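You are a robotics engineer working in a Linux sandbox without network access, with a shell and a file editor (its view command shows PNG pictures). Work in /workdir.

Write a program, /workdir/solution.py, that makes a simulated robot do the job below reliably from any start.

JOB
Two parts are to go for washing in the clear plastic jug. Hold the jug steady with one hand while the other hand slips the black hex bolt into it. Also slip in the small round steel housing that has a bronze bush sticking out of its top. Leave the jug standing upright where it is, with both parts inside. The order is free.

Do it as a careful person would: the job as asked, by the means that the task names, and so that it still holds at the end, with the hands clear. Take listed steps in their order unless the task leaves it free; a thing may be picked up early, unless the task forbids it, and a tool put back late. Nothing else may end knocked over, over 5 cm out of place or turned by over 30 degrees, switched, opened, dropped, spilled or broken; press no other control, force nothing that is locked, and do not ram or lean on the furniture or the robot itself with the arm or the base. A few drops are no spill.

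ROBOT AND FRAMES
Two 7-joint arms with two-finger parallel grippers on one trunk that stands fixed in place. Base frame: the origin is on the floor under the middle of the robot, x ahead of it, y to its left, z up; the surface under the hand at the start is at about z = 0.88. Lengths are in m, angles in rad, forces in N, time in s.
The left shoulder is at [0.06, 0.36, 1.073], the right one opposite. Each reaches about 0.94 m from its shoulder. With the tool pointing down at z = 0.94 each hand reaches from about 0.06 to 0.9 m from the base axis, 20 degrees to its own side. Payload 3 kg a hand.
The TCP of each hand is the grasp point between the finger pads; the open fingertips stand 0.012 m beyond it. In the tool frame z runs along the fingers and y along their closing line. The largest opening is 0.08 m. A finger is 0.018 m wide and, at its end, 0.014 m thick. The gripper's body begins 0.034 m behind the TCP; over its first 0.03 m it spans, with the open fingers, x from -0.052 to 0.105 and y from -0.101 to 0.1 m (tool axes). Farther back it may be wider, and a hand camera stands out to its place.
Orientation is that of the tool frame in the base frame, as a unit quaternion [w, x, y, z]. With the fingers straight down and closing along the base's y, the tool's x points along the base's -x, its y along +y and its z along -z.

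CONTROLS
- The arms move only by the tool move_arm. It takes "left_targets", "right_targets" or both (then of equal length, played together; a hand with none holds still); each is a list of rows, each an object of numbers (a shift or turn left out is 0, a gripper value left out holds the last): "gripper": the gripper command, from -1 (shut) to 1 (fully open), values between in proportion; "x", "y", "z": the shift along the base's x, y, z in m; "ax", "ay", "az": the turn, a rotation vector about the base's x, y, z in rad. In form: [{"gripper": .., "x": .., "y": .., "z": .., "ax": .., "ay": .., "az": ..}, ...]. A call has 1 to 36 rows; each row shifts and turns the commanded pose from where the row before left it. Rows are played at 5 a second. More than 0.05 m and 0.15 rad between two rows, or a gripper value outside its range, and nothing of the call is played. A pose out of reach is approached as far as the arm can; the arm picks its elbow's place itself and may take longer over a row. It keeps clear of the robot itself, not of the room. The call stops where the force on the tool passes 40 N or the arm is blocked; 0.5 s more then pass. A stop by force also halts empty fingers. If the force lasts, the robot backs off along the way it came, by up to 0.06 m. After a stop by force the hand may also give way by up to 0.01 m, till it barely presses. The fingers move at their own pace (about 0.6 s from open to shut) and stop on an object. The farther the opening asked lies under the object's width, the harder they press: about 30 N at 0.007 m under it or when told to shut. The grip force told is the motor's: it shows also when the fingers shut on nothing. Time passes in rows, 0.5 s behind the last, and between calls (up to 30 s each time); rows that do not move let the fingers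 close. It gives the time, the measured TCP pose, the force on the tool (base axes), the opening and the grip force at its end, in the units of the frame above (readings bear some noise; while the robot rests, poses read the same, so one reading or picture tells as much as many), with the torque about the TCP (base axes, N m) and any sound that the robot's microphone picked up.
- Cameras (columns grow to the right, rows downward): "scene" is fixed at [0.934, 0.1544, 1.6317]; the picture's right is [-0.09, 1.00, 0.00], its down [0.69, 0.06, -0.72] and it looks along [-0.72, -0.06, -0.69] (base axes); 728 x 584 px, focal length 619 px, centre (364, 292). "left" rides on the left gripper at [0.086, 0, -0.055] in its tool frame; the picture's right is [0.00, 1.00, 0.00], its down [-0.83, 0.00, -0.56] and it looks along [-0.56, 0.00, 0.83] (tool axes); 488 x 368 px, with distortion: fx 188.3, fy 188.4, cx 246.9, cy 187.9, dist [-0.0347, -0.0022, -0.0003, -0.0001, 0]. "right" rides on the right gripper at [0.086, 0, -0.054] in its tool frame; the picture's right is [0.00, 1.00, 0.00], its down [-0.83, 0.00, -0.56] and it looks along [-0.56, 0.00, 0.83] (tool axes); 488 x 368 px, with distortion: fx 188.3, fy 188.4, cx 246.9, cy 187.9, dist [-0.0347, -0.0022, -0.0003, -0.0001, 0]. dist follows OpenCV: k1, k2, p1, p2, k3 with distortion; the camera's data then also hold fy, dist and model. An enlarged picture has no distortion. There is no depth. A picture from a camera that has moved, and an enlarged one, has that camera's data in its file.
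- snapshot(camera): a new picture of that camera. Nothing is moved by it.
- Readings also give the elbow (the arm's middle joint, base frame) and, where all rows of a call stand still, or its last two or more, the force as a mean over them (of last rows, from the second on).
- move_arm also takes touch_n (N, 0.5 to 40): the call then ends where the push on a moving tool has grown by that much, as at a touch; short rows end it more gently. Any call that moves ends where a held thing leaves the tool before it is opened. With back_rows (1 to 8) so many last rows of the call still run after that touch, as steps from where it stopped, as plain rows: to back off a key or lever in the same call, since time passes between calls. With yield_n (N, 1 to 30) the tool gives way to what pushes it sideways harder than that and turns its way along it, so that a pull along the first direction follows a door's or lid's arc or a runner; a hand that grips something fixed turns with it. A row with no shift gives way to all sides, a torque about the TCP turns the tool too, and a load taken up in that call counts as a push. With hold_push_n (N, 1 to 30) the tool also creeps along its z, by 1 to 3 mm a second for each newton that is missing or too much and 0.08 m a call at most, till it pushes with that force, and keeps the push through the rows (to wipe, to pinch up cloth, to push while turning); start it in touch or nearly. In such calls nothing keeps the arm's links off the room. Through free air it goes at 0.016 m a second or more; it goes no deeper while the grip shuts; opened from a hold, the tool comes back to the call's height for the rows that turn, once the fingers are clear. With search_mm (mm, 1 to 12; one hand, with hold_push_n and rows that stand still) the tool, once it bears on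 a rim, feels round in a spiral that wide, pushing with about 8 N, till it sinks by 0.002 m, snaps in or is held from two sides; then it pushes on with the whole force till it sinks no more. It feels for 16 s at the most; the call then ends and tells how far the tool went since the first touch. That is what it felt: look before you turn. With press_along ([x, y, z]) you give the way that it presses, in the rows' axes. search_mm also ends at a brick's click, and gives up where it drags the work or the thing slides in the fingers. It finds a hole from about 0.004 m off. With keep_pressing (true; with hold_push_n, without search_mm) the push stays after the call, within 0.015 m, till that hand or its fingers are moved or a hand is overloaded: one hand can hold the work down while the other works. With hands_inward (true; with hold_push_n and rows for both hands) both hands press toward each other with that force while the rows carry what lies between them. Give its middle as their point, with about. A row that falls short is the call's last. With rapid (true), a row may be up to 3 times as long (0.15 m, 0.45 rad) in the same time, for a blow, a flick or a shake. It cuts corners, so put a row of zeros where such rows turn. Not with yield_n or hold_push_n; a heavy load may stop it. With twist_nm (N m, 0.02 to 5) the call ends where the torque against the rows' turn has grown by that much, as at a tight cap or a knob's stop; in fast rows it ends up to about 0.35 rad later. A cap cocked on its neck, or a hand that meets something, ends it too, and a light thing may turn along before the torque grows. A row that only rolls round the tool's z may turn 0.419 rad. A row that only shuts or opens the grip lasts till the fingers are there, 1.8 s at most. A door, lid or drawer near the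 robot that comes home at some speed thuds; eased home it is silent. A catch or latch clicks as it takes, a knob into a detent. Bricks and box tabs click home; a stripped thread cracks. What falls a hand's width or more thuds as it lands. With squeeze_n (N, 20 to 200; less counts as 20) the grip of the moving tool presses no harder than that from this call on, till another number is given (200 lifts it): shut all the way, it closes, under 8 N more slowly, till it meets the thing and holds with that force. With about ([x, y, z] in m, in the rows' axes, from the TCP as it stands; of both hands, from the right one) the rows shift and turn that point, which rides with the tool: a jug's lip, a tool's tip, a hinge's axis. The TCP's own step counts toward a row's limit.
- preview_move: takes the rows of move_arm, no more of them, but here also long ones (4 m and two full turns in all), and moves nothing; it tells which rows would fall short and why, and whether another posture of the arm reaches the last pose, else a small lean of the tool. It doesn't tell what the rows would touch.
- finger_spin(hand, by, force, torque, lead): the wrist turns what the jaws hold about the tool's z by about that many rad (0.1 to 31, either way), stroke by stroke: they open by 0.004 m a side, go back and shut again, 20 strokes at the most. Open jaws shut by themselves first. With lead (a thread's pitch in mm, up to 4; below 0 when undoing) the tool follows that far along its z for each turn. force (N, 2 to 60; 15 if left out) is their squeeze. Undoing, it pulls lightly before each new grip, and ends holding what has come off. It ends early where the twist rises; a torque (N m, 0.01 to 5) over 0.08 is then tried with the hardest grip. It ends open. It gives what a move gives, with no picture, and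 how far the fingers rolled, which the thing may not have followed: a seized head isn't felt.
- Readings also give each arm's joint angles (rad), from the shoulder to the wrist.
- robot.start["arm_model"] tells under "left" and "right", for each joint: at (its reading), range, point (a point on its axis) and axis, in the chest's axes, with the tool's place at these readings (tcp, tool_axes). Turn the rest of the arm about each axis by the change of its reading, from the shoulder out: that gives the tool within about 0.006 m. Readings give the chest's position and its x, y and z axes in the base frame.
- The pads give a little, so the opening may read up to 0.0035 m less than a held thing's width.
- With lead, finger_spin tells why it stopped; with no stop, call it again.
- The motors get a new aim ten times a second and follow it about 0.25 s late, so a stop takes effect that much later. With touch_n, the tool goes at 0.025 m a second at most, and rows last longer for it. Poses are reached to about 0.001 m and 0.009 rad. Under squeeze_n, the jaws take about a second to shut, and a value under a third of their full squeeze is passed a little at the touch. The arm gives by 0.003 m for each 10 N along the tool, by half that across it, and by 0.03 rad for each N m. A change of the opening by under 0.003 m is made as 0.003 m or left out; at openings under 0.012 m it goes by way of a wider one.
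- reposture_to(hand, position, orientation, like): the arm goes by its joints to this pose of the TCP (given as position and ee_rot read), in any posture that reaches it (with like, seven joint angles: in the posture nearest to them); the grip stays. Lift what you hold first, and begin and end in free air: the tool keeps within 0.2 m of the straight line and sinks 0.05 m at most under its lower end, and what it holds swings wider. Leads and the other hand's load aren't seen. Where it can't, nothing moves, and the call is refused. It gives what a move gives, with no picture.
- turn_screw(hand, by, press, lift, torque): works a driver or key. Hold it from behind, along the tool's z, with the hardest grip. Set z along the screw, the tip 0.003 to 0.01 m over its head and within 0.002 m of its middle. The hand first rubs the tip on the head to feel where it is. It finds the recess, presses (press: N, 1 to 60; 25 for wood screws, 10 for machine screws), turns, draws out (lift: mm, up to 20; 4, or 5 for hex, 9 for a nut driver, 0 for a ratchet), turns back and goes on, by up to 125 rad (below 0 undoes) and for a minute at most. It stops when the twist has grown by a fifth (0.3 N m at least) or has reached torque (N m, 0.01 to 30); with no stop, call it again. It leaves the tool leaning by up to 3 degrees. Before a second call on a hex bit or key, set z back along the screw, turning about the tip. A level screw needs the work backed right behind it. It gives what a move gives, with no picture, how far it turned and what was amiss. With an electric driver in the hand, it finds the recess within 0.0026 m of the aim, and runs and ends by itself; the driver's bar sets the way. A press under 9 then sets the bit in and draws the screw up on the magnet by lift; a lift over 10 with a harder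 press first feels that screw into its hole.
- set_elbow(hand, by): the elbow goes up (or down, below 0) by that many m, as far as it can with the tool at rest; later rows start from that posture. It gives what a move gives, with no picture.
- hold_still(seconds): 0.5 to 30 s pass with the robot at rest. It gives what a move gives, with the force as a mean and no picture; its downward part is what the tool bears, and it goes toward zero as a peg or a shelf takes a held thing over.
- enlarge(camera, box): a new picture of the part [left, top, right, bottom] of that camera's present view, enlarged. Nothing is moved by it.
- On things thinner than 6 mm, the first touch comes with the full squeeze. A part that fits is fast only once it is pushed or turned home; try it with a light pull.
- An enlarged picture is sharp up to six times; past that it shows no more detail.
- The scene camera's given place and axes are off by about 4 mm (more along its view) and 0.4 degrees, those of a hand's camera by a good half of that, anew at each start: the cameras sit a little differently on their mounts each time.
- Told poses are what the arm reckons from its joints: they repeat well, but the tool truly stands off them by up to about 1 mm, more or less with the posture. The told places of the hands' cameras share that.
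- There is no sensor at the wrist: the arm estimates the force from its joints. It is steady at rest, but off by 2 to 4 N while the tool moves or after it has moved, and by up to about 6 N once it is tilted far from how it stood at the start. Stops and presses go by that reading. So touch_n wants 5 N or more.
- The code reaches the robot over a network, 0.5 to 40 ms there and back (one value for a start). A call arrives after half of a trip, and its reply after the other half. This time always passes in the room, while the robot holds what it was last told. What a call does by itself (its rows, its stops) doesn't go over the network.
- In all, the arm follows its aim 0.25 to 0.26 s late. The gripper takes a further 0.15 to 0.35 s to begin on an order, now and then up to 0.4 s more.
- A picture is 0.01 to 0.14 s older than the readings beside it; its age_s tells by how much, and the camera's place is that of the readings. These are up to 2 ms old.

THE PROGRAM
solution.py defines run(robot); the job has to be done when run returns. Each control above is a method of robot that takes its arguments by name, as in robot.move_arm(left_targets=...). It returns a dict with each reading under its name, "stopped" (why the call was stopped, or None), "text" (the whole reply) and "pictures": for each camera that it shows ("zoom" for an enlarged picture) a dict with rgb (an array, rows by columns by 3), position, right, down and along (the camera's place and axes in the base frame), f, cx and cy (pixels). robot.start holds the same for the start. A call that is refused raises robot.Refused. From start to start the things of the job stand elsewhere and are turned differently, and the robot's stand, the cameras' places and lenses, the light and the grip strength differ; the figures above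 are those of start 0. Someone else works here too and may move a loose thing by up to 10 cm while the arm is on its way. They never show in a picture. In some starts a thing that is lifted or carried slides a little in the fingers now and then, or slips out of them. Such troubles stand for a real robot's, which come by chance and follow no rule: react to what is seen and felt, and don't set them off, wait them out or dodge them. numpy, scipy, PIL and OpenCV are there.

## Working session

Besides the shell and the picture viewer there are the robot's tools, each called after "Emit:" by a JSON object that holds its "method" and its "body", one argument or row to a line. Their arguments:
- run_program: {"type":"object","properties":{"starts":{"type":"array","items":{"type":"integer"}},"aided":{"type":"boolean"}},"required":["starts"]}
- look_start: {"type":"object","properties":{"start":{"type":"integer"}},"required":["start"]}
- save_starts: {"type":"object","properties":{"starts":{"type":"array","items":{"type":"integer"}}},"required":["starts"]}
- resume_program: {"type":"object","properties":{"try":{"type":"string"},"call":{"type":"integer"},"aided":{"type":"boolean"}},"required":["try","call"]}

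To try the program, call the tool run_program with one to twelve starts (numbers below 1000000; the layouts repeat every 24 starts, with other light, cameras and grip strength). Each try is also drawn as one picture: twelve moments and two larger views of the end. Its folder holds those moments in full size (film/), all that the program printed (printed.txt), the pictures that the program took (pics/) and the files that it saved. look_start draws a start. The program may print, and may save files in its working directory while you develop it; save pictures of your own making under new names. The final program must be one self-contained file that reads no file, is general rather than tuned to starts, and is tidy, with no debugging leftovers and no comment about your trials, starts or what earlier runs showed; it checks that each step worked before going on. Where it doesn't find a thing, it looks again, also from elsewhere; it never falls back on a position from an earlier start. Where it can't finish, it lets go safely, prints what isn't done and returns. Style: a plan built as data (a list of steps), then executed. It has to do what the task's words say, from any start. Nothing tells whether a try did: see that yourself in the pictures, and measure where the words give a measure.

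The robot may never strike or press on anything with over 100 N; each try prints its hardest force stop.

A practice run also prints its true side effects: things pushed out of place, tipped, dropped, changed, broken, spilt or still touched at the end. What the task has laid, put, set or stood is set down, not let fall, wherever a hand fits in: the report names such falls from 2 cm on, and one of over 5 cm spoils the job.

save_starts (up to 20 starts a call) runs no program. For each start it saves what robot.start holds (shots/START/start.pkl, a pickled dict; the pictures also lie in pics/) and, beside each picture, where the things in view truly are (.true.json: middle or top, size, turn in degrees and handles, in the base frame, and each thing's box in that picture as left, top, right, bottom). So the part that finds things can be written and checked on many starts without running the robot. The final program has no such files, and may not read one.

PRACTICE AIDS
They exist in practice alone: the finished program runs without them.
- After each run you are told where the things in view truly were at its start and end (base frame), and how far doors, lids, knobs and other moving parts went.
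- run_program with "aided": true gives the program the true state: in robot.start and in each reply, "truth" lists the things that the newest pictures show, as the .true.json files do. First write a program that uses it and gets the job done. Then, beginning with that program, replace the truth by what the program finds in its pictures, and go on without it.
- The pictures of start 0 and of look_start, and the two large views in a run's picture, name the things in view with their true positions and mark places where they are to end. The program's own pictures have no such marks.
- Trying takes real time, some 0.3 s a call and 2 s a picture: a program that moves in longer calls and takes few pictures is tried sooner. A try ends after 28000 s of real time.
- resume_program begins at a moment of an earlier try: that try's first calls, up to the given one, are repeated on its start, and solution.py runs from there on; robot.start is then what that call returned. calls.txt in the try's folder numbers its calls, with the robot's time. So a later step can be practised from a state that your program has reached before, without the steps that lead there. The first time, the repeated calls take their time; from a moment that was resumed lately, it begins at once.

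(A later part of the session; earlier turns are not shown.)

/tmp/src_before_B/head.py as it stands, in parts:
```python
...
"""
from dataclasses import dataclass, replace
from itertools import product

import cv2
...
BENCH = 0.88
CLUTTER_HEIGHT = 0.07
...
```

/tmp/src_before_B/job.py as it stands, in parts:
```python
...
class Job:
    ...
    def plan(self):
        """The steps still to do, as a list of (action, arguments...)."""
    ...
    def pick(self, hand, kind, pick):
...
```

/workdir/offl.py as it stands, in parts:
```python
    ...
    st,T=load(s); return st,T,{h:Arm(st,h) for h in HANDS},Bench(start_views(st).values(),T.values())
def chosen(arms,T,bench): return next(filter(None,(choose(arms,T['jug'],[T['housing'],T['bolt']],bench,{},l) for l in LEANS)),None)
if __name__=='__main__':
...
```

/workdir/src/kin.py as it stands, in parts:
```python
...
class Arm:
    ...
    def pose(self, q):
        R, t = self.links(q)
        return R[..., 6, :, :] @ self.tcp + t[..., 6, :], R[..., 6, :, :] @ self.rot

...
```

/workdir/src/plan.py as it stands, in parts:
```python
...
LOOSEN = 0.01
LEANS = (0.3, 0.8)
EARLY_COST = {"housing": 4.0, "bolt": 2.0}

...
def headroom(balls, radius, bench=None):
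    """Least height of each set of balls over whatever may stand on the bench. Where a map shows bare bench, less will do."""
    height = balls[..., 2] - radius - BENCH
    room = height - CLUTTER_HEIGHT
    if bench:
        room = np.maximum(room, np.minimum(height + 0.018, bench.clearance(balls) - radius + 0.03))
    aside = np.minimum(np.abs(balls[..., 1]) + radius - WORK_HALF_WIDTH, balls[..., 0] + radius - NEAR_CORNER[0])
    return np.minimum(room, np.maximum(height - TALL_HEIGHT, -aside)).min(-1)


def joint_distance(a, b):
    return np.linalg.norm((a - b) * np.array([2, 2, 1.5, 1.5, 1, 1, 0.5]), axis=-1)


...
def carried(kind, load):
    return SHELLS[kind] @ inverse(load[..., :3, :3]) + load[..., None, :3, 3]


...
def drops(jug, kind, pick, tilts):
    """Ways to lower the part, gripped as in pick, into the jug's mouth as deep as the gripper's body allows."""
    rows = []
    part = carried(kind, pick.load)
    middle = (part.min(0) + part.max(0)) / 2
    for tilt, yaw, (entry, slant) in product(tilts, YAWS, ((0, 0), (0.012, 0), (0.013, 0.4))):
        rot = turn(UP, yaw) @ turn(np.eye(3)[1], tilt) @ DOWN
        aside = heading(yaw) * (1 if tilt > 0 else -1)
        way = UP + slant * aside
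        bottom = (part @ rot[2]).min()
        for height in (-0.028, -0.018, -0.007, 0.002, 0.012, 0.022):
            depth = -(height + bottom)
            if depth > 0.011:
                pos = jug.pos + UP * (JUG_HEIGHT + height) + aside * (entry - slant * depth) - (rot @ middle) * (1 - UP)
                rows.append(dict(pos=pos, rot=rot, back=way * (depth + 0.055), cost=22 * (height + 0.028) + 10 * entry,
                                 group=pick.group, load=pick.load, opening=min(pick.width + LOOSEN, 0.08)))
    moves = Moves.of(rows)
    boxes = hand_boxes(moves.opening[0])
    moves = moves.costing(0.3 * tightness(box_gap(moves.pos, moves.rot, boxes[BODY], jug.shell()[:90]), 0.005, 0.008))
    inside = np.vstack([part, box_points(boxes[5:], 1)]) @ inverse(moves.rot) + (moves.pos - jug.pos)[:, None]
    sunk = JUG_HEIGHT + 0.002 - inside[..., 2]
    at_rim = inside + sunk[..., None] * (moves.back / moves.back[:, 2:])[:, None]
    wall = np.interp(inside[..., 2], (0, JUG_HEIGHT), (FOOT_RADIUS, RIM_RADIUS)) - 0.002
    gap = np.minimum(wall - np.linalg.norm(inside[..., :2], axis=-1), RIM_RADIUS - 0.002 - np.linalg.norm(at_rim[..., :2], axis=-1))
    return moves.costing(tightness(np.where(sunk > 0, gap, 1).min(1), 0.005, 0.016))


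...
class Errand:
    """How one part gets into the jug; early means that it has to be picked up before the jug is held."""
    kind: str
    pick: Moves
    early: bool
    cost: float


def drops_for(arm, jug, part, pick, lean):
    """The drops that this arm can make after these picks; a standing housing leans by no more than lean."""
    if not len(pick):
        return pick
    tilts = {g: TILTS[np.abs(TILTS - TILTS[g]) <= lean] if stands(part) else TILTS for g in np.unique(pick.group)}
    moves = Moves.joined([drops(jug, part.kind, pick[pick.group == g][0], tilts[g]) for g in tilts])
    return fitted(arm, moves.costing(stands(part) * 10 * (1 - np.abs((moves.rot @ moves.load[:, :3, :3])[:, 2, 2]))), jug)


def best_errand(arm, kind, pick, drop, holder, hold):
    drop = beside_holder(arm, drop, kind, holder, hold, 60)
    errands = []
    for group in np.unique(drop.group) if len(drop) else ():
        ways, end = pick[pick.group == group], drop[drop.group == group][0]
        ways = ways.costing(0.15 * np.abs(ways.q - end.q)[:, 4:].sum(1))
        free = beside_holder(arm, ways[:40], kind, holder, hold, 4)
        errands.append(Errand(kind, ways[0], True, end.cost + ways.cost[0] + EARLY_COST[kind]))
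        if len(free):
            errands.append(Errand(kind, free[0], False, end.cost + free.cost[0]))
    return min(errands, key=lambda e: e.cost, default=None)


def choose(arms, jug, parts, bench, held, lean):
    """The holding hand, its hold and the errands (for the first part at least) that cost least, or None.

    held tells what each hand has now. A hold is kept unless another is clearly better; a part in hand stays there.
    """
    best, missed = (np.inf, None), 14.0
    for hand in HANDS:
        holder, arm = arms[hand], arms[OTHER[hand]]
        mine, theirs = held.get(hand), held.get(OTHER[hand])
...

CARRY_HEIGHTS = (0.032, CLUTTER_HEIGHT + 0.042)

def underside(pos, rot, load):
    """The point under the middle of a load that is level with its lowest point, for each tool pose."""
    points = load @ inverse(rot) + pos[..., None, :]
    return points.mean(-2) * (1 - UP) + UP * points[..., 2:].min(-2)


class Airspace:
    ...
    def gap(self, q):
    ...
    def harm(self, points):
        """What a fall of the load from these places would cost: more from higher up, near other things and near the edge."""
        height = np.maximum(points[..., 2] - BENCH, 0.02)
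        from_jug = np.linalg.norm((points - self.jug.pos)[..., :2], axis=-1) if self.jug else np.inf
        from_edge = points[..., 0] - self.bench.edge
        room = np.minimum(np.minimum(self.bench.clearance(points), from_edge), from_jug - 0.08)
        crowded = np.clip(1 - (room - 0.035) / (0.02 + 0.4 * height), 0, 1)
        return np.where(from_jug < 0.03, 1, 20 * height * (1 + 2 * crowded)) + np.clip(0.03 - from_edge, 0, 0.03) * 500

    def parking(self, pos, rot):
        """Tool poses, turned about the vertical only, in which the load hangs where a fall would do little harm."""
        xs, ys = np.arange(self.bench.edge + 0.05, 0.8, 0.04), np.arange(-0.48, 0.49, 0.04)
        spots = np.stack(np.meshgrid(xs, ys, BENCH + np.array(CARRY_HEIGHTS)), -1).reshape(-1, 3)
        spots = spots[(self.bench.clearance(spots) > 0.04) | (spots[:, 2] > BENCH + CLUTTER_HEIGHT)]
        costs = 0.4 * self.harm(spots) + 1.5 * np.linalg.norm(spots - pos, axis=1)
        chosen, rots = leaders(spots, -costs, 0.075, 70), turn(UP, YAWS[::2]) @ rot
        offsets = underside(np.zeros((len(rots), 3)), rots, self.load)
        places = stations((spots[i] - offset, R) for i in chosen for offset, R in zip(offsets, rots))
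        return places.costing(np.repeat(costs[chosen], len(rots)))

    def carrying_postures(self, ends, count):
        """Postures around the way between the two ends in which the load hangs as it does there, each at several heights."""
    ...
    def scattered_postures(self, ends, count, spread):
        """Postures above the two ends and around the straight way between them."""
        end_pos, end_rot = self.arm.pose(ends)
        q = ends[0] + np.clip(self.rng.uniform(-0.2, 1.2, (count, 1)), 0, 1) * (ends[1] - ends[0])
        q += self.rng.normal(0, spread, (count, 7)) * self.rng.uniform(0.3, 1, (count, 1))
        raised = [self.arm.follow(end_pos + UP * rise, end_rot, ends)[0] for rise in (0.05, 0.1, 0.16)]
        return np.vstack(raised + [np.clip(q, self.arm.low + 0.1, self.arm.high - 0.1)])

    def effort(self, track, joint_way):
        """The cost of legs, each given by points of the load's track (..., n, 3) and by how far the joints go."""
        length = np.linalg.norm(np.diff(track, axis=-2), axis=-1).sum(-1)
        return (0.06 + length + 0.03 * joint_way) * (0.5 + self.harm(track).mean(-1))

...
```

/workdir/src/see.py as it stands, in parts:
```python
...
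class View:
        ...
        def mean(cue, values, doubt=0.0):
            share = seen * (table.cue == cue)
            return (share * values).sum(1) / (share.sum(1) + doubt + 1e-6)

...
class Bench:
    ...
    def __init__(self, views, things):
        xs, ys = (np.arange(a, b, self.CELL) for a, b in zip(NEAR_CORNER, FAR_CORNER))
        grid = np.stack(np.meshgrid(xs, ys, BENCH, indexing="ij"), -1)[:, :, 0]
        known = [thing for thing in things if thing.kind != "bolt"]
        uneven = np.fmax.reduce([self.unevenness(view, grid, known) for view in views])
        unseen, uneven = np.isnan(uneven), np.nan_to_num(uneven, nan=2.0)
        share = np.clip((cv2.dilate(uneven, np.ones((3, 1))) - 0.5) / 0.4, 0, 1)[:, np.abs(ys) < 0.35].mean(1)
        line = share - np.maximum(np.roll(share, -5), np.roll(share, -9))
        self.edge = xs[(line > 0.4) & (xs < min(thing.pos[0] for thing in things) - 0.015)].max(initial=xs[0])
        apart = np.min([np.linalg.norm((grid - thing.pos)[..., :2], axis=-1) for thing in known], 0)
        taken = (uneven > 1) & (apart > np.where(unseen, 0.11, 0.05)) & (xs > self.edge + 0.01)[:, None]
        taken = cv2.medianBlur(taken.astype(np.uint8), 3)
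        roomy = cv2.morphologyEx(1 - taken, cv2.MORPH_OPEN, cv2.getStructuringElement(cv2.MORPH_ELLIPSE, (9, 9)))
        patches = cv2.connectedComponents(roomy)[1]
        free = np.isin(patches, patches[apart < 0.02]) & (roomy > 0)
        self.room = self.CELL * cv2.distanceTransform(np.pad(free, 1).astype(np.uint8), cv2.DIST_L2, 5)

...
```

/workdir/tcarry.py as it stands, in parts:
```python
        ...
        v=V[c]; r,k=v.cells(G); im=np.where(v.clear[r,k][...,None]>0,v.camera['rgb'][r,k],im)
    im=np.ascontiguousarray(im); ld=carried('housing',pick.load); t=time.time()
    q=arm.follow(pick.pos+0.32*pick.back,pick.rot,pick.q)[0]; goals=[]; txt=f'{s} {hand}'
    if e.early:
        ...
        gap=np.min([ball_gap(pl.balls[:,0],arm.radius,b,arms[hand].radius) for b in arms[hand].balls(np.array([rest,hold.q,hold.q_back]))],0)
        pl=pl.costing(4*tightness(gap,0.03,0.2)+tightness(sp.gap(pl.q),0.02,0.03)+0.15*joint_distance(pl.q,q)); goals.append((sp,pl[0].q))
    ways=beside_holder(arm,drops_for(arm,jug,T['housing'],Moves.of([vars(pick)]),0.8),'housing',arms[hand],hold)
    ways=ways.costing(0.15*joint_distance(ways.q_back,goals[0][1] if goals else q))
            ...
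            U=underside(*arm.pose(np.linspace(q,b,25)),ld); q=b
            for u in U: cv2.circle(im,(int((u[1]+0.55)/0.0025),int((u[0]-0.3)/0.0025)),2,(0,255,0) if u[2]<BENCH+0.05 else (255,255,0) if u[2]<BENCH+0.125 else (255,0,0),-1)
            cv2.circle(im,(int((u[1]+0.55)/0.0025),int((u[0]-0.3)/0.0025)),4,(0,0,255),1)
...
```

```bash
cd /workdir && export OMP_NUM_THREADS=1 OPENBLAS_NUM_THREADS=1 && python3 - <<'E'
s=open('src/plan.py').read()
def rep(a,b):
    global s
    assert s.count(a)>=1,a
    s=s.replace(a,b)
rep("LEANS = (0.3, 0.8)\n","LEAN = 0.8\n")
rep("def drops_for(arm, jug, part, pick, lean):","def drops_for(arm, jug, part, pick):")
rep("leans by no more than lean.","is kept nearly upright.")
rep("<= lean] if","<= LEAN] if")
rep("bench, held, lean):","bench, held):")
rep("drops_for(arm, jug, part, pick, lean)","drops_for(arm, jug, part, pick)")
rep("    pick: Moves\n","    pick: Moves\n    drop: Moves\n")
rep("Errand(kind, ways[0], True,","Errand(kind, ways[0], end, True,")
rep("Errand(kind, free[0], False,","Errand(kind, free[0], end, False,")
rep("way * (depth + 0.055)","way * (depth + 0.045)")
rep("costs = 0.4 * self.harm(spots) + 1.5 * np.linalg.norm(spots - pos, axis=1)","costs = 0.4 * self.harm(spots) + 25 * (spots[:, 2] - BENCH) + 1.5 * np.linalg.norm(spots - pos, axis=1)")
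a=s.index("    def effort(self")
s=s[:a]+'''    def effort(self, q):
        """The cost of legs, each given by postures (..., n, 7) along it."""
        joint_way = joint_distance(q[..., 0, :], q[..., -1, :])
        if self.load is None:
            return 0.4 + joint_way
        track = underside(*self.arm.pose(q), self.load)
        length = np.linalg.norm(np.diff(track, axis=-2), axis=-1).sum(-1)
        return (0.05 + length + 0.03 * joint_way) * (0.5 + self.harm(track).mean(-1))

    def free(self, q, ends, end_gaps):
        """Which postures keep the margin, which narrows toward an end that is itself tight. A load stays under the hand."""
        (pos, rot), (end_pos, end_rot) = self.arm.pose(q), self.arm.pose(ends)
        away = np.linalg.norm(pos[:, None] - end_pos, axis=-1) + 0.05 * np.linalg.norm(q[:, None] - ends, axis=-1)
        ok = (self.gap(q) >= np.minimum(self.MARGIN, (end_gaps - 0.003 + 0.12 * away).min(1))) & (q[:, 3] > 0.5)
        return ok if self.load is None else ok & (rot[:, 2, 2] < end_rot[:, 2, 2].max() + 0.25)

    def path(self, start, goal):
        """Postures that lead from start to goal, or None."""
        ends, loaded = np.array([start, goal]), self.load is not None
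        free = partial(self.free, ends=ends, end_gaps=self.gap(ends))

        def leg_cost(a, b):
            q = np.linspace(a, b, int(np.abs(b - a).max() / 0.04) + 3)
            return self.effort(q) if free(q).all() else np.inf

        if not loaded and np.isfinite(leg_cost(start, goal)):
            return [goal]
        nodes = ends
        for count, spread in ((200, 0.25), (600, 0.6)):
            more = self.scattered_postures(ends, count, spread)
            more = np.vstack([self.carrying_postures(ends, 70), more]) if loaded else more
            nodes = np.vstack([nodes, more[free(more)][:260]])
            linked = joint_distance(nodes[:, None], nodes).argsort(1).argsort(1) <= 18
            linked[:2] = True
            a, b = np.nonzero(np.triu(linked | linked.T, 1))
            legs, costs = np.linspace(nodes[a], nodes[b], 3, axis=1), np.full(linked.shape, np.inf)
            costs[a, b] = costs[b, a] = np.where(free(legs[:, 1]), self.effort(legs), np.inf)
            route = cheapest_route(costs, lambda i, j: leg_cost(nodes[i], nodes[j]))
            if route:
                return straightened(list(nodes[route]), leg_cost)[1:]
        return None


def cheapest_route(costs, true_cost):
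    """The cheapest route from node 0 to node 1, or None. The costs are guesses, replaced as soon as a best route relies on them."""
    known = set()
    for _ in range(300):
        distance, before = dijkstra(costs, indices=0, return_predecessors=True)
        if not np.isfinite(distance[1]):
            break
        route = [1]
        while route[0]:
            route.insert(0, before[route[0]])
        unknown = [leg for leg in zip(route, route[1:]) if leg not in known]
        if not unknown:
            return route
        for a, b in unknown:
            costs[a, b] = costs[b, a] = true_cost(a, b)
            known |= {(a, b), (b, a)}
    return None


def straightened(route, cost):
    """The route without the stops that are not worth their cost."""
    for i in range(len(route) - 2, 0, -1):
        a, b, c = route[i - 1:i + 2]
        if cost(a, c) < cost(a, b) + cost(b, c):
            del route[i]
    return route
'''
open('src/plan.py','w').write(s)
h=open('src/head.py').read().replace("from dataclasses import dataclass, replace\n","from dataclasses import dataclass\nfrom functools import partial\n"); open('src/head.py','w').write(h)
o=open('offl.py').read().replace("next(filter(None,(choose(arms,T['jug'],[T['housing'],T['bolt']],bench,{},l) for l in LEANS)),None)","choose(arms,T['jug'],[T['housing'],T['bolt']],bench,{})"); open('offl.py','w').write(o)
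o=open('tcarry.py').read().replace(",0.8),'housing'","),'housing'").replace("carried('housing',pick.load)","carried('housing',pick.load)[::3]").replace("+0.15*joint_distance(pl.q,q))","+0.1*joint_distance(pl.q,q)+0.2*joint_distance(pl.q,e.drop.q_back))"); open('tcarry.py','w').write(o)
E
(python3 tcarry.py /tmp/c1.png $(seq 0 11) &  python3 tcarry.py /tmp/c2.png $(seq 12 23); wait); python3 -c "
import cv2,numpy as np; cv2.imwrite('/tmp/z.png',np.vstack([cv2.imread('/tmp/c1.png'),cv2.imread('/tmp/c2.png')]))"
```

```text
(no output)
```

View /tmp/z.png

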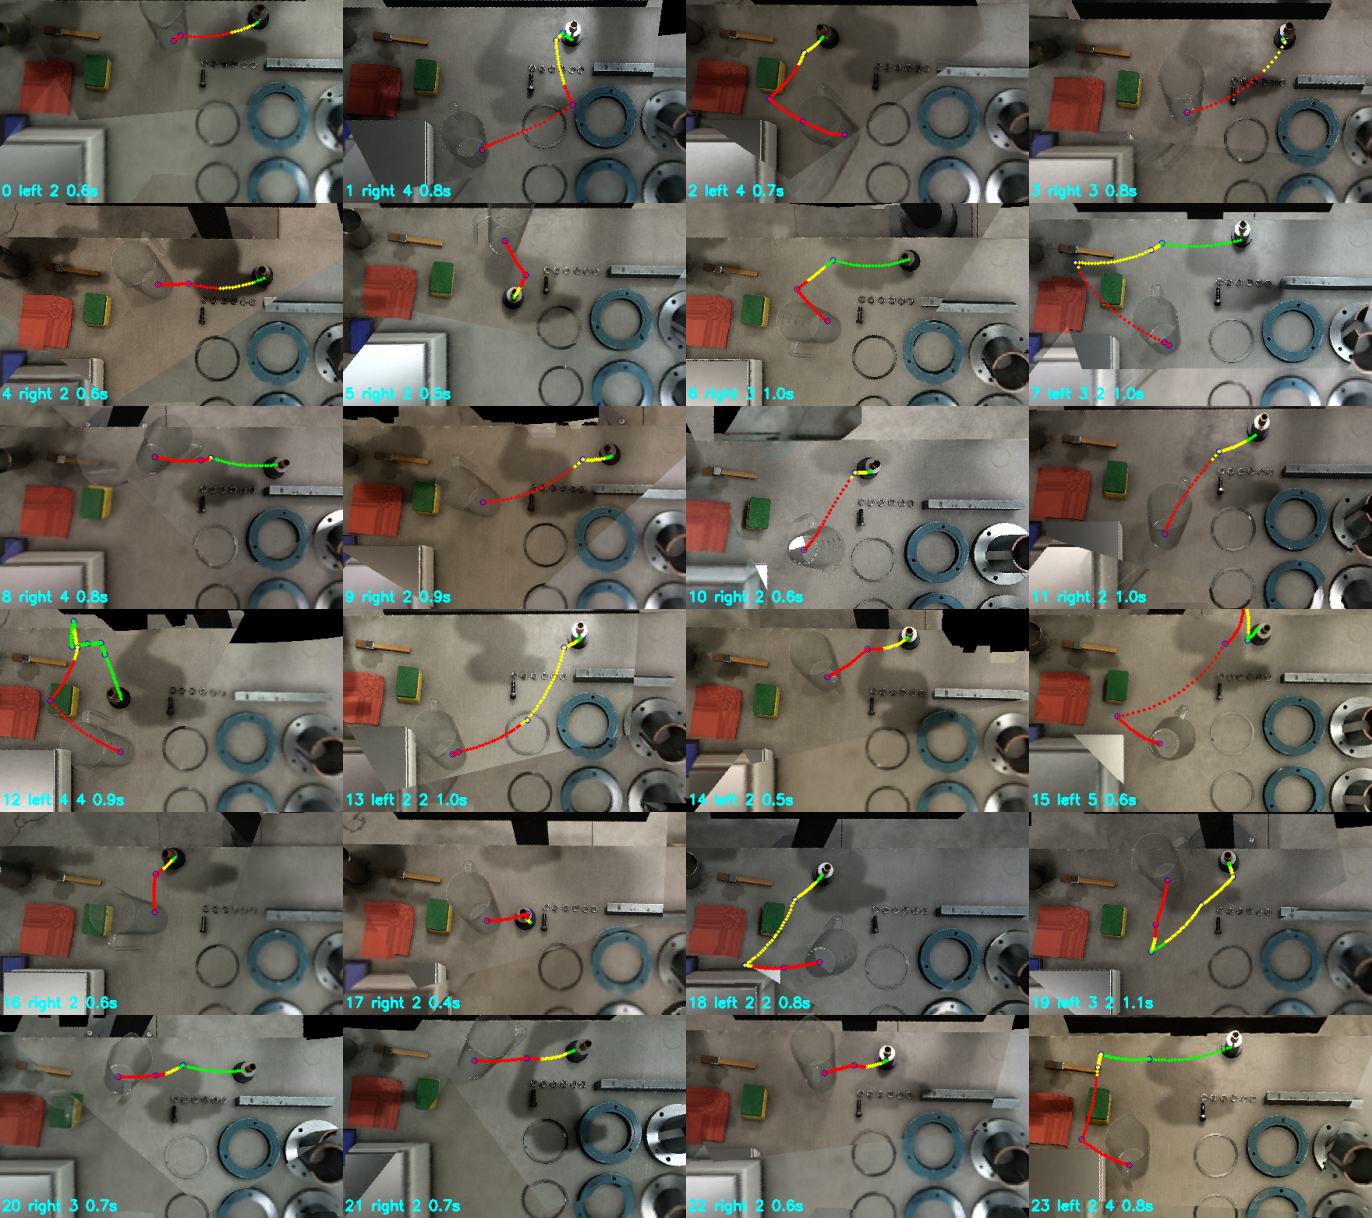

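```bash
cd /workdir && export OMP_NUM_THREADS=1 OPENBLAS_NUM_THREADS=1 && python3 - <<'E'
s=open('src/plan.py').read()
def rep(a,b):
    global s
    assert s.count(a)>=1,a
    s=s.replace(a,b)
rep("room = np.maximum(room, np.minimum(height + 0.018,","room = np.maximum(room + 0.02, np.minimum(height + 0.018,")
rep("CARRY_HEIGHTS = (0.032, CLUTTER_HEIGHT + 0.042)","CARRY_HEIGHTS = (0.03, 0.05, CLUTTER_HEIGHT + 0.022)")
rep("height = np.maximum(points[..., 2] - BENCH, 0.02)","height = np.maximum(points[..., 2] - BENCH - 0.02, 0.005)")
rep("(room - 0.035) / (0.02 + 0.4 * height)","(room - 0.035) / (0.02 + 0.3 * height)")
rep("20 * height * (1 + 2 * crowded)) + np.clip(0.03 - from_edge, 0, 0.03) * 500","20 * height * (1 + 3 * crowded)) + np.clip(0.025 - from_edge, 0, 0.04) * 1500")
rep("* (0.5 + self.harm(track).mean(-1))","* (0.4 + self.harm(track).mean(-1))")
rep("costs = 0.4 * self.harm(spots) + 25 * (spots[:, 2] - BENCH)","costs = 0.5 * self.harm(spots) + 25 * (spots[:, 2] - BENCH)")
rep("more[free(more)][:260]","more[free(more)][:300]")
rep("self.carrying_postures(ends, 70)","self.carrying_postures(ends, 80)")
rep("argsort(1).argsort(1) <= 18","argsort(1).argsort(1) <= 24")
rep('''        return ok if self.load is None else ok & (rot[:, 2, 2] < end_rot[:, 2, 2].max() + 0.25)
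''','''        if self.load is None:
            return ok
        return ok & (rot[:, 2, 2] < end_rot[:, 2, 2].max() + 0.25) & (pos[:, 0] > min(self.bench.edge + 0.015, *end_pos[:, 0] - 0.02))
''')
rep("A load stays under the hand.","A load stays under the hand and over the bench.")
open('src/plan.py','w').write(s)
s=open('src/see.py').read()
rep("np.pad(free, 1).astype(np.uint8)","np.pad(free, 1, constant_values=((1, 0), (0, 0))).astype(np.uint8)")
open('src/see.py','w').write(s)
E
sed -i 's/BENCH+0.05 else (255,255,0) if u\[2\]<BENCH+0.125/BENCH+0.056 else (255,255,0) if u[2]<BENCH+0.11/; s/0.32\*pick/0.3*pick/' tcarry.py
(python3 tcarry.py /tmp/c1.png $(seq 0 11) &  python3 tcarry.py /tmp/c2.png $(seq 12 23); wait); python3 -c "
import cv2,numpy as np; cv2.imwrite('/tmp/z.png',np.vstack([cv2.imread('/tmp/c1.png'),cv2.imread('/tmp/c2.png')]))"
```

```text
(no output)
```

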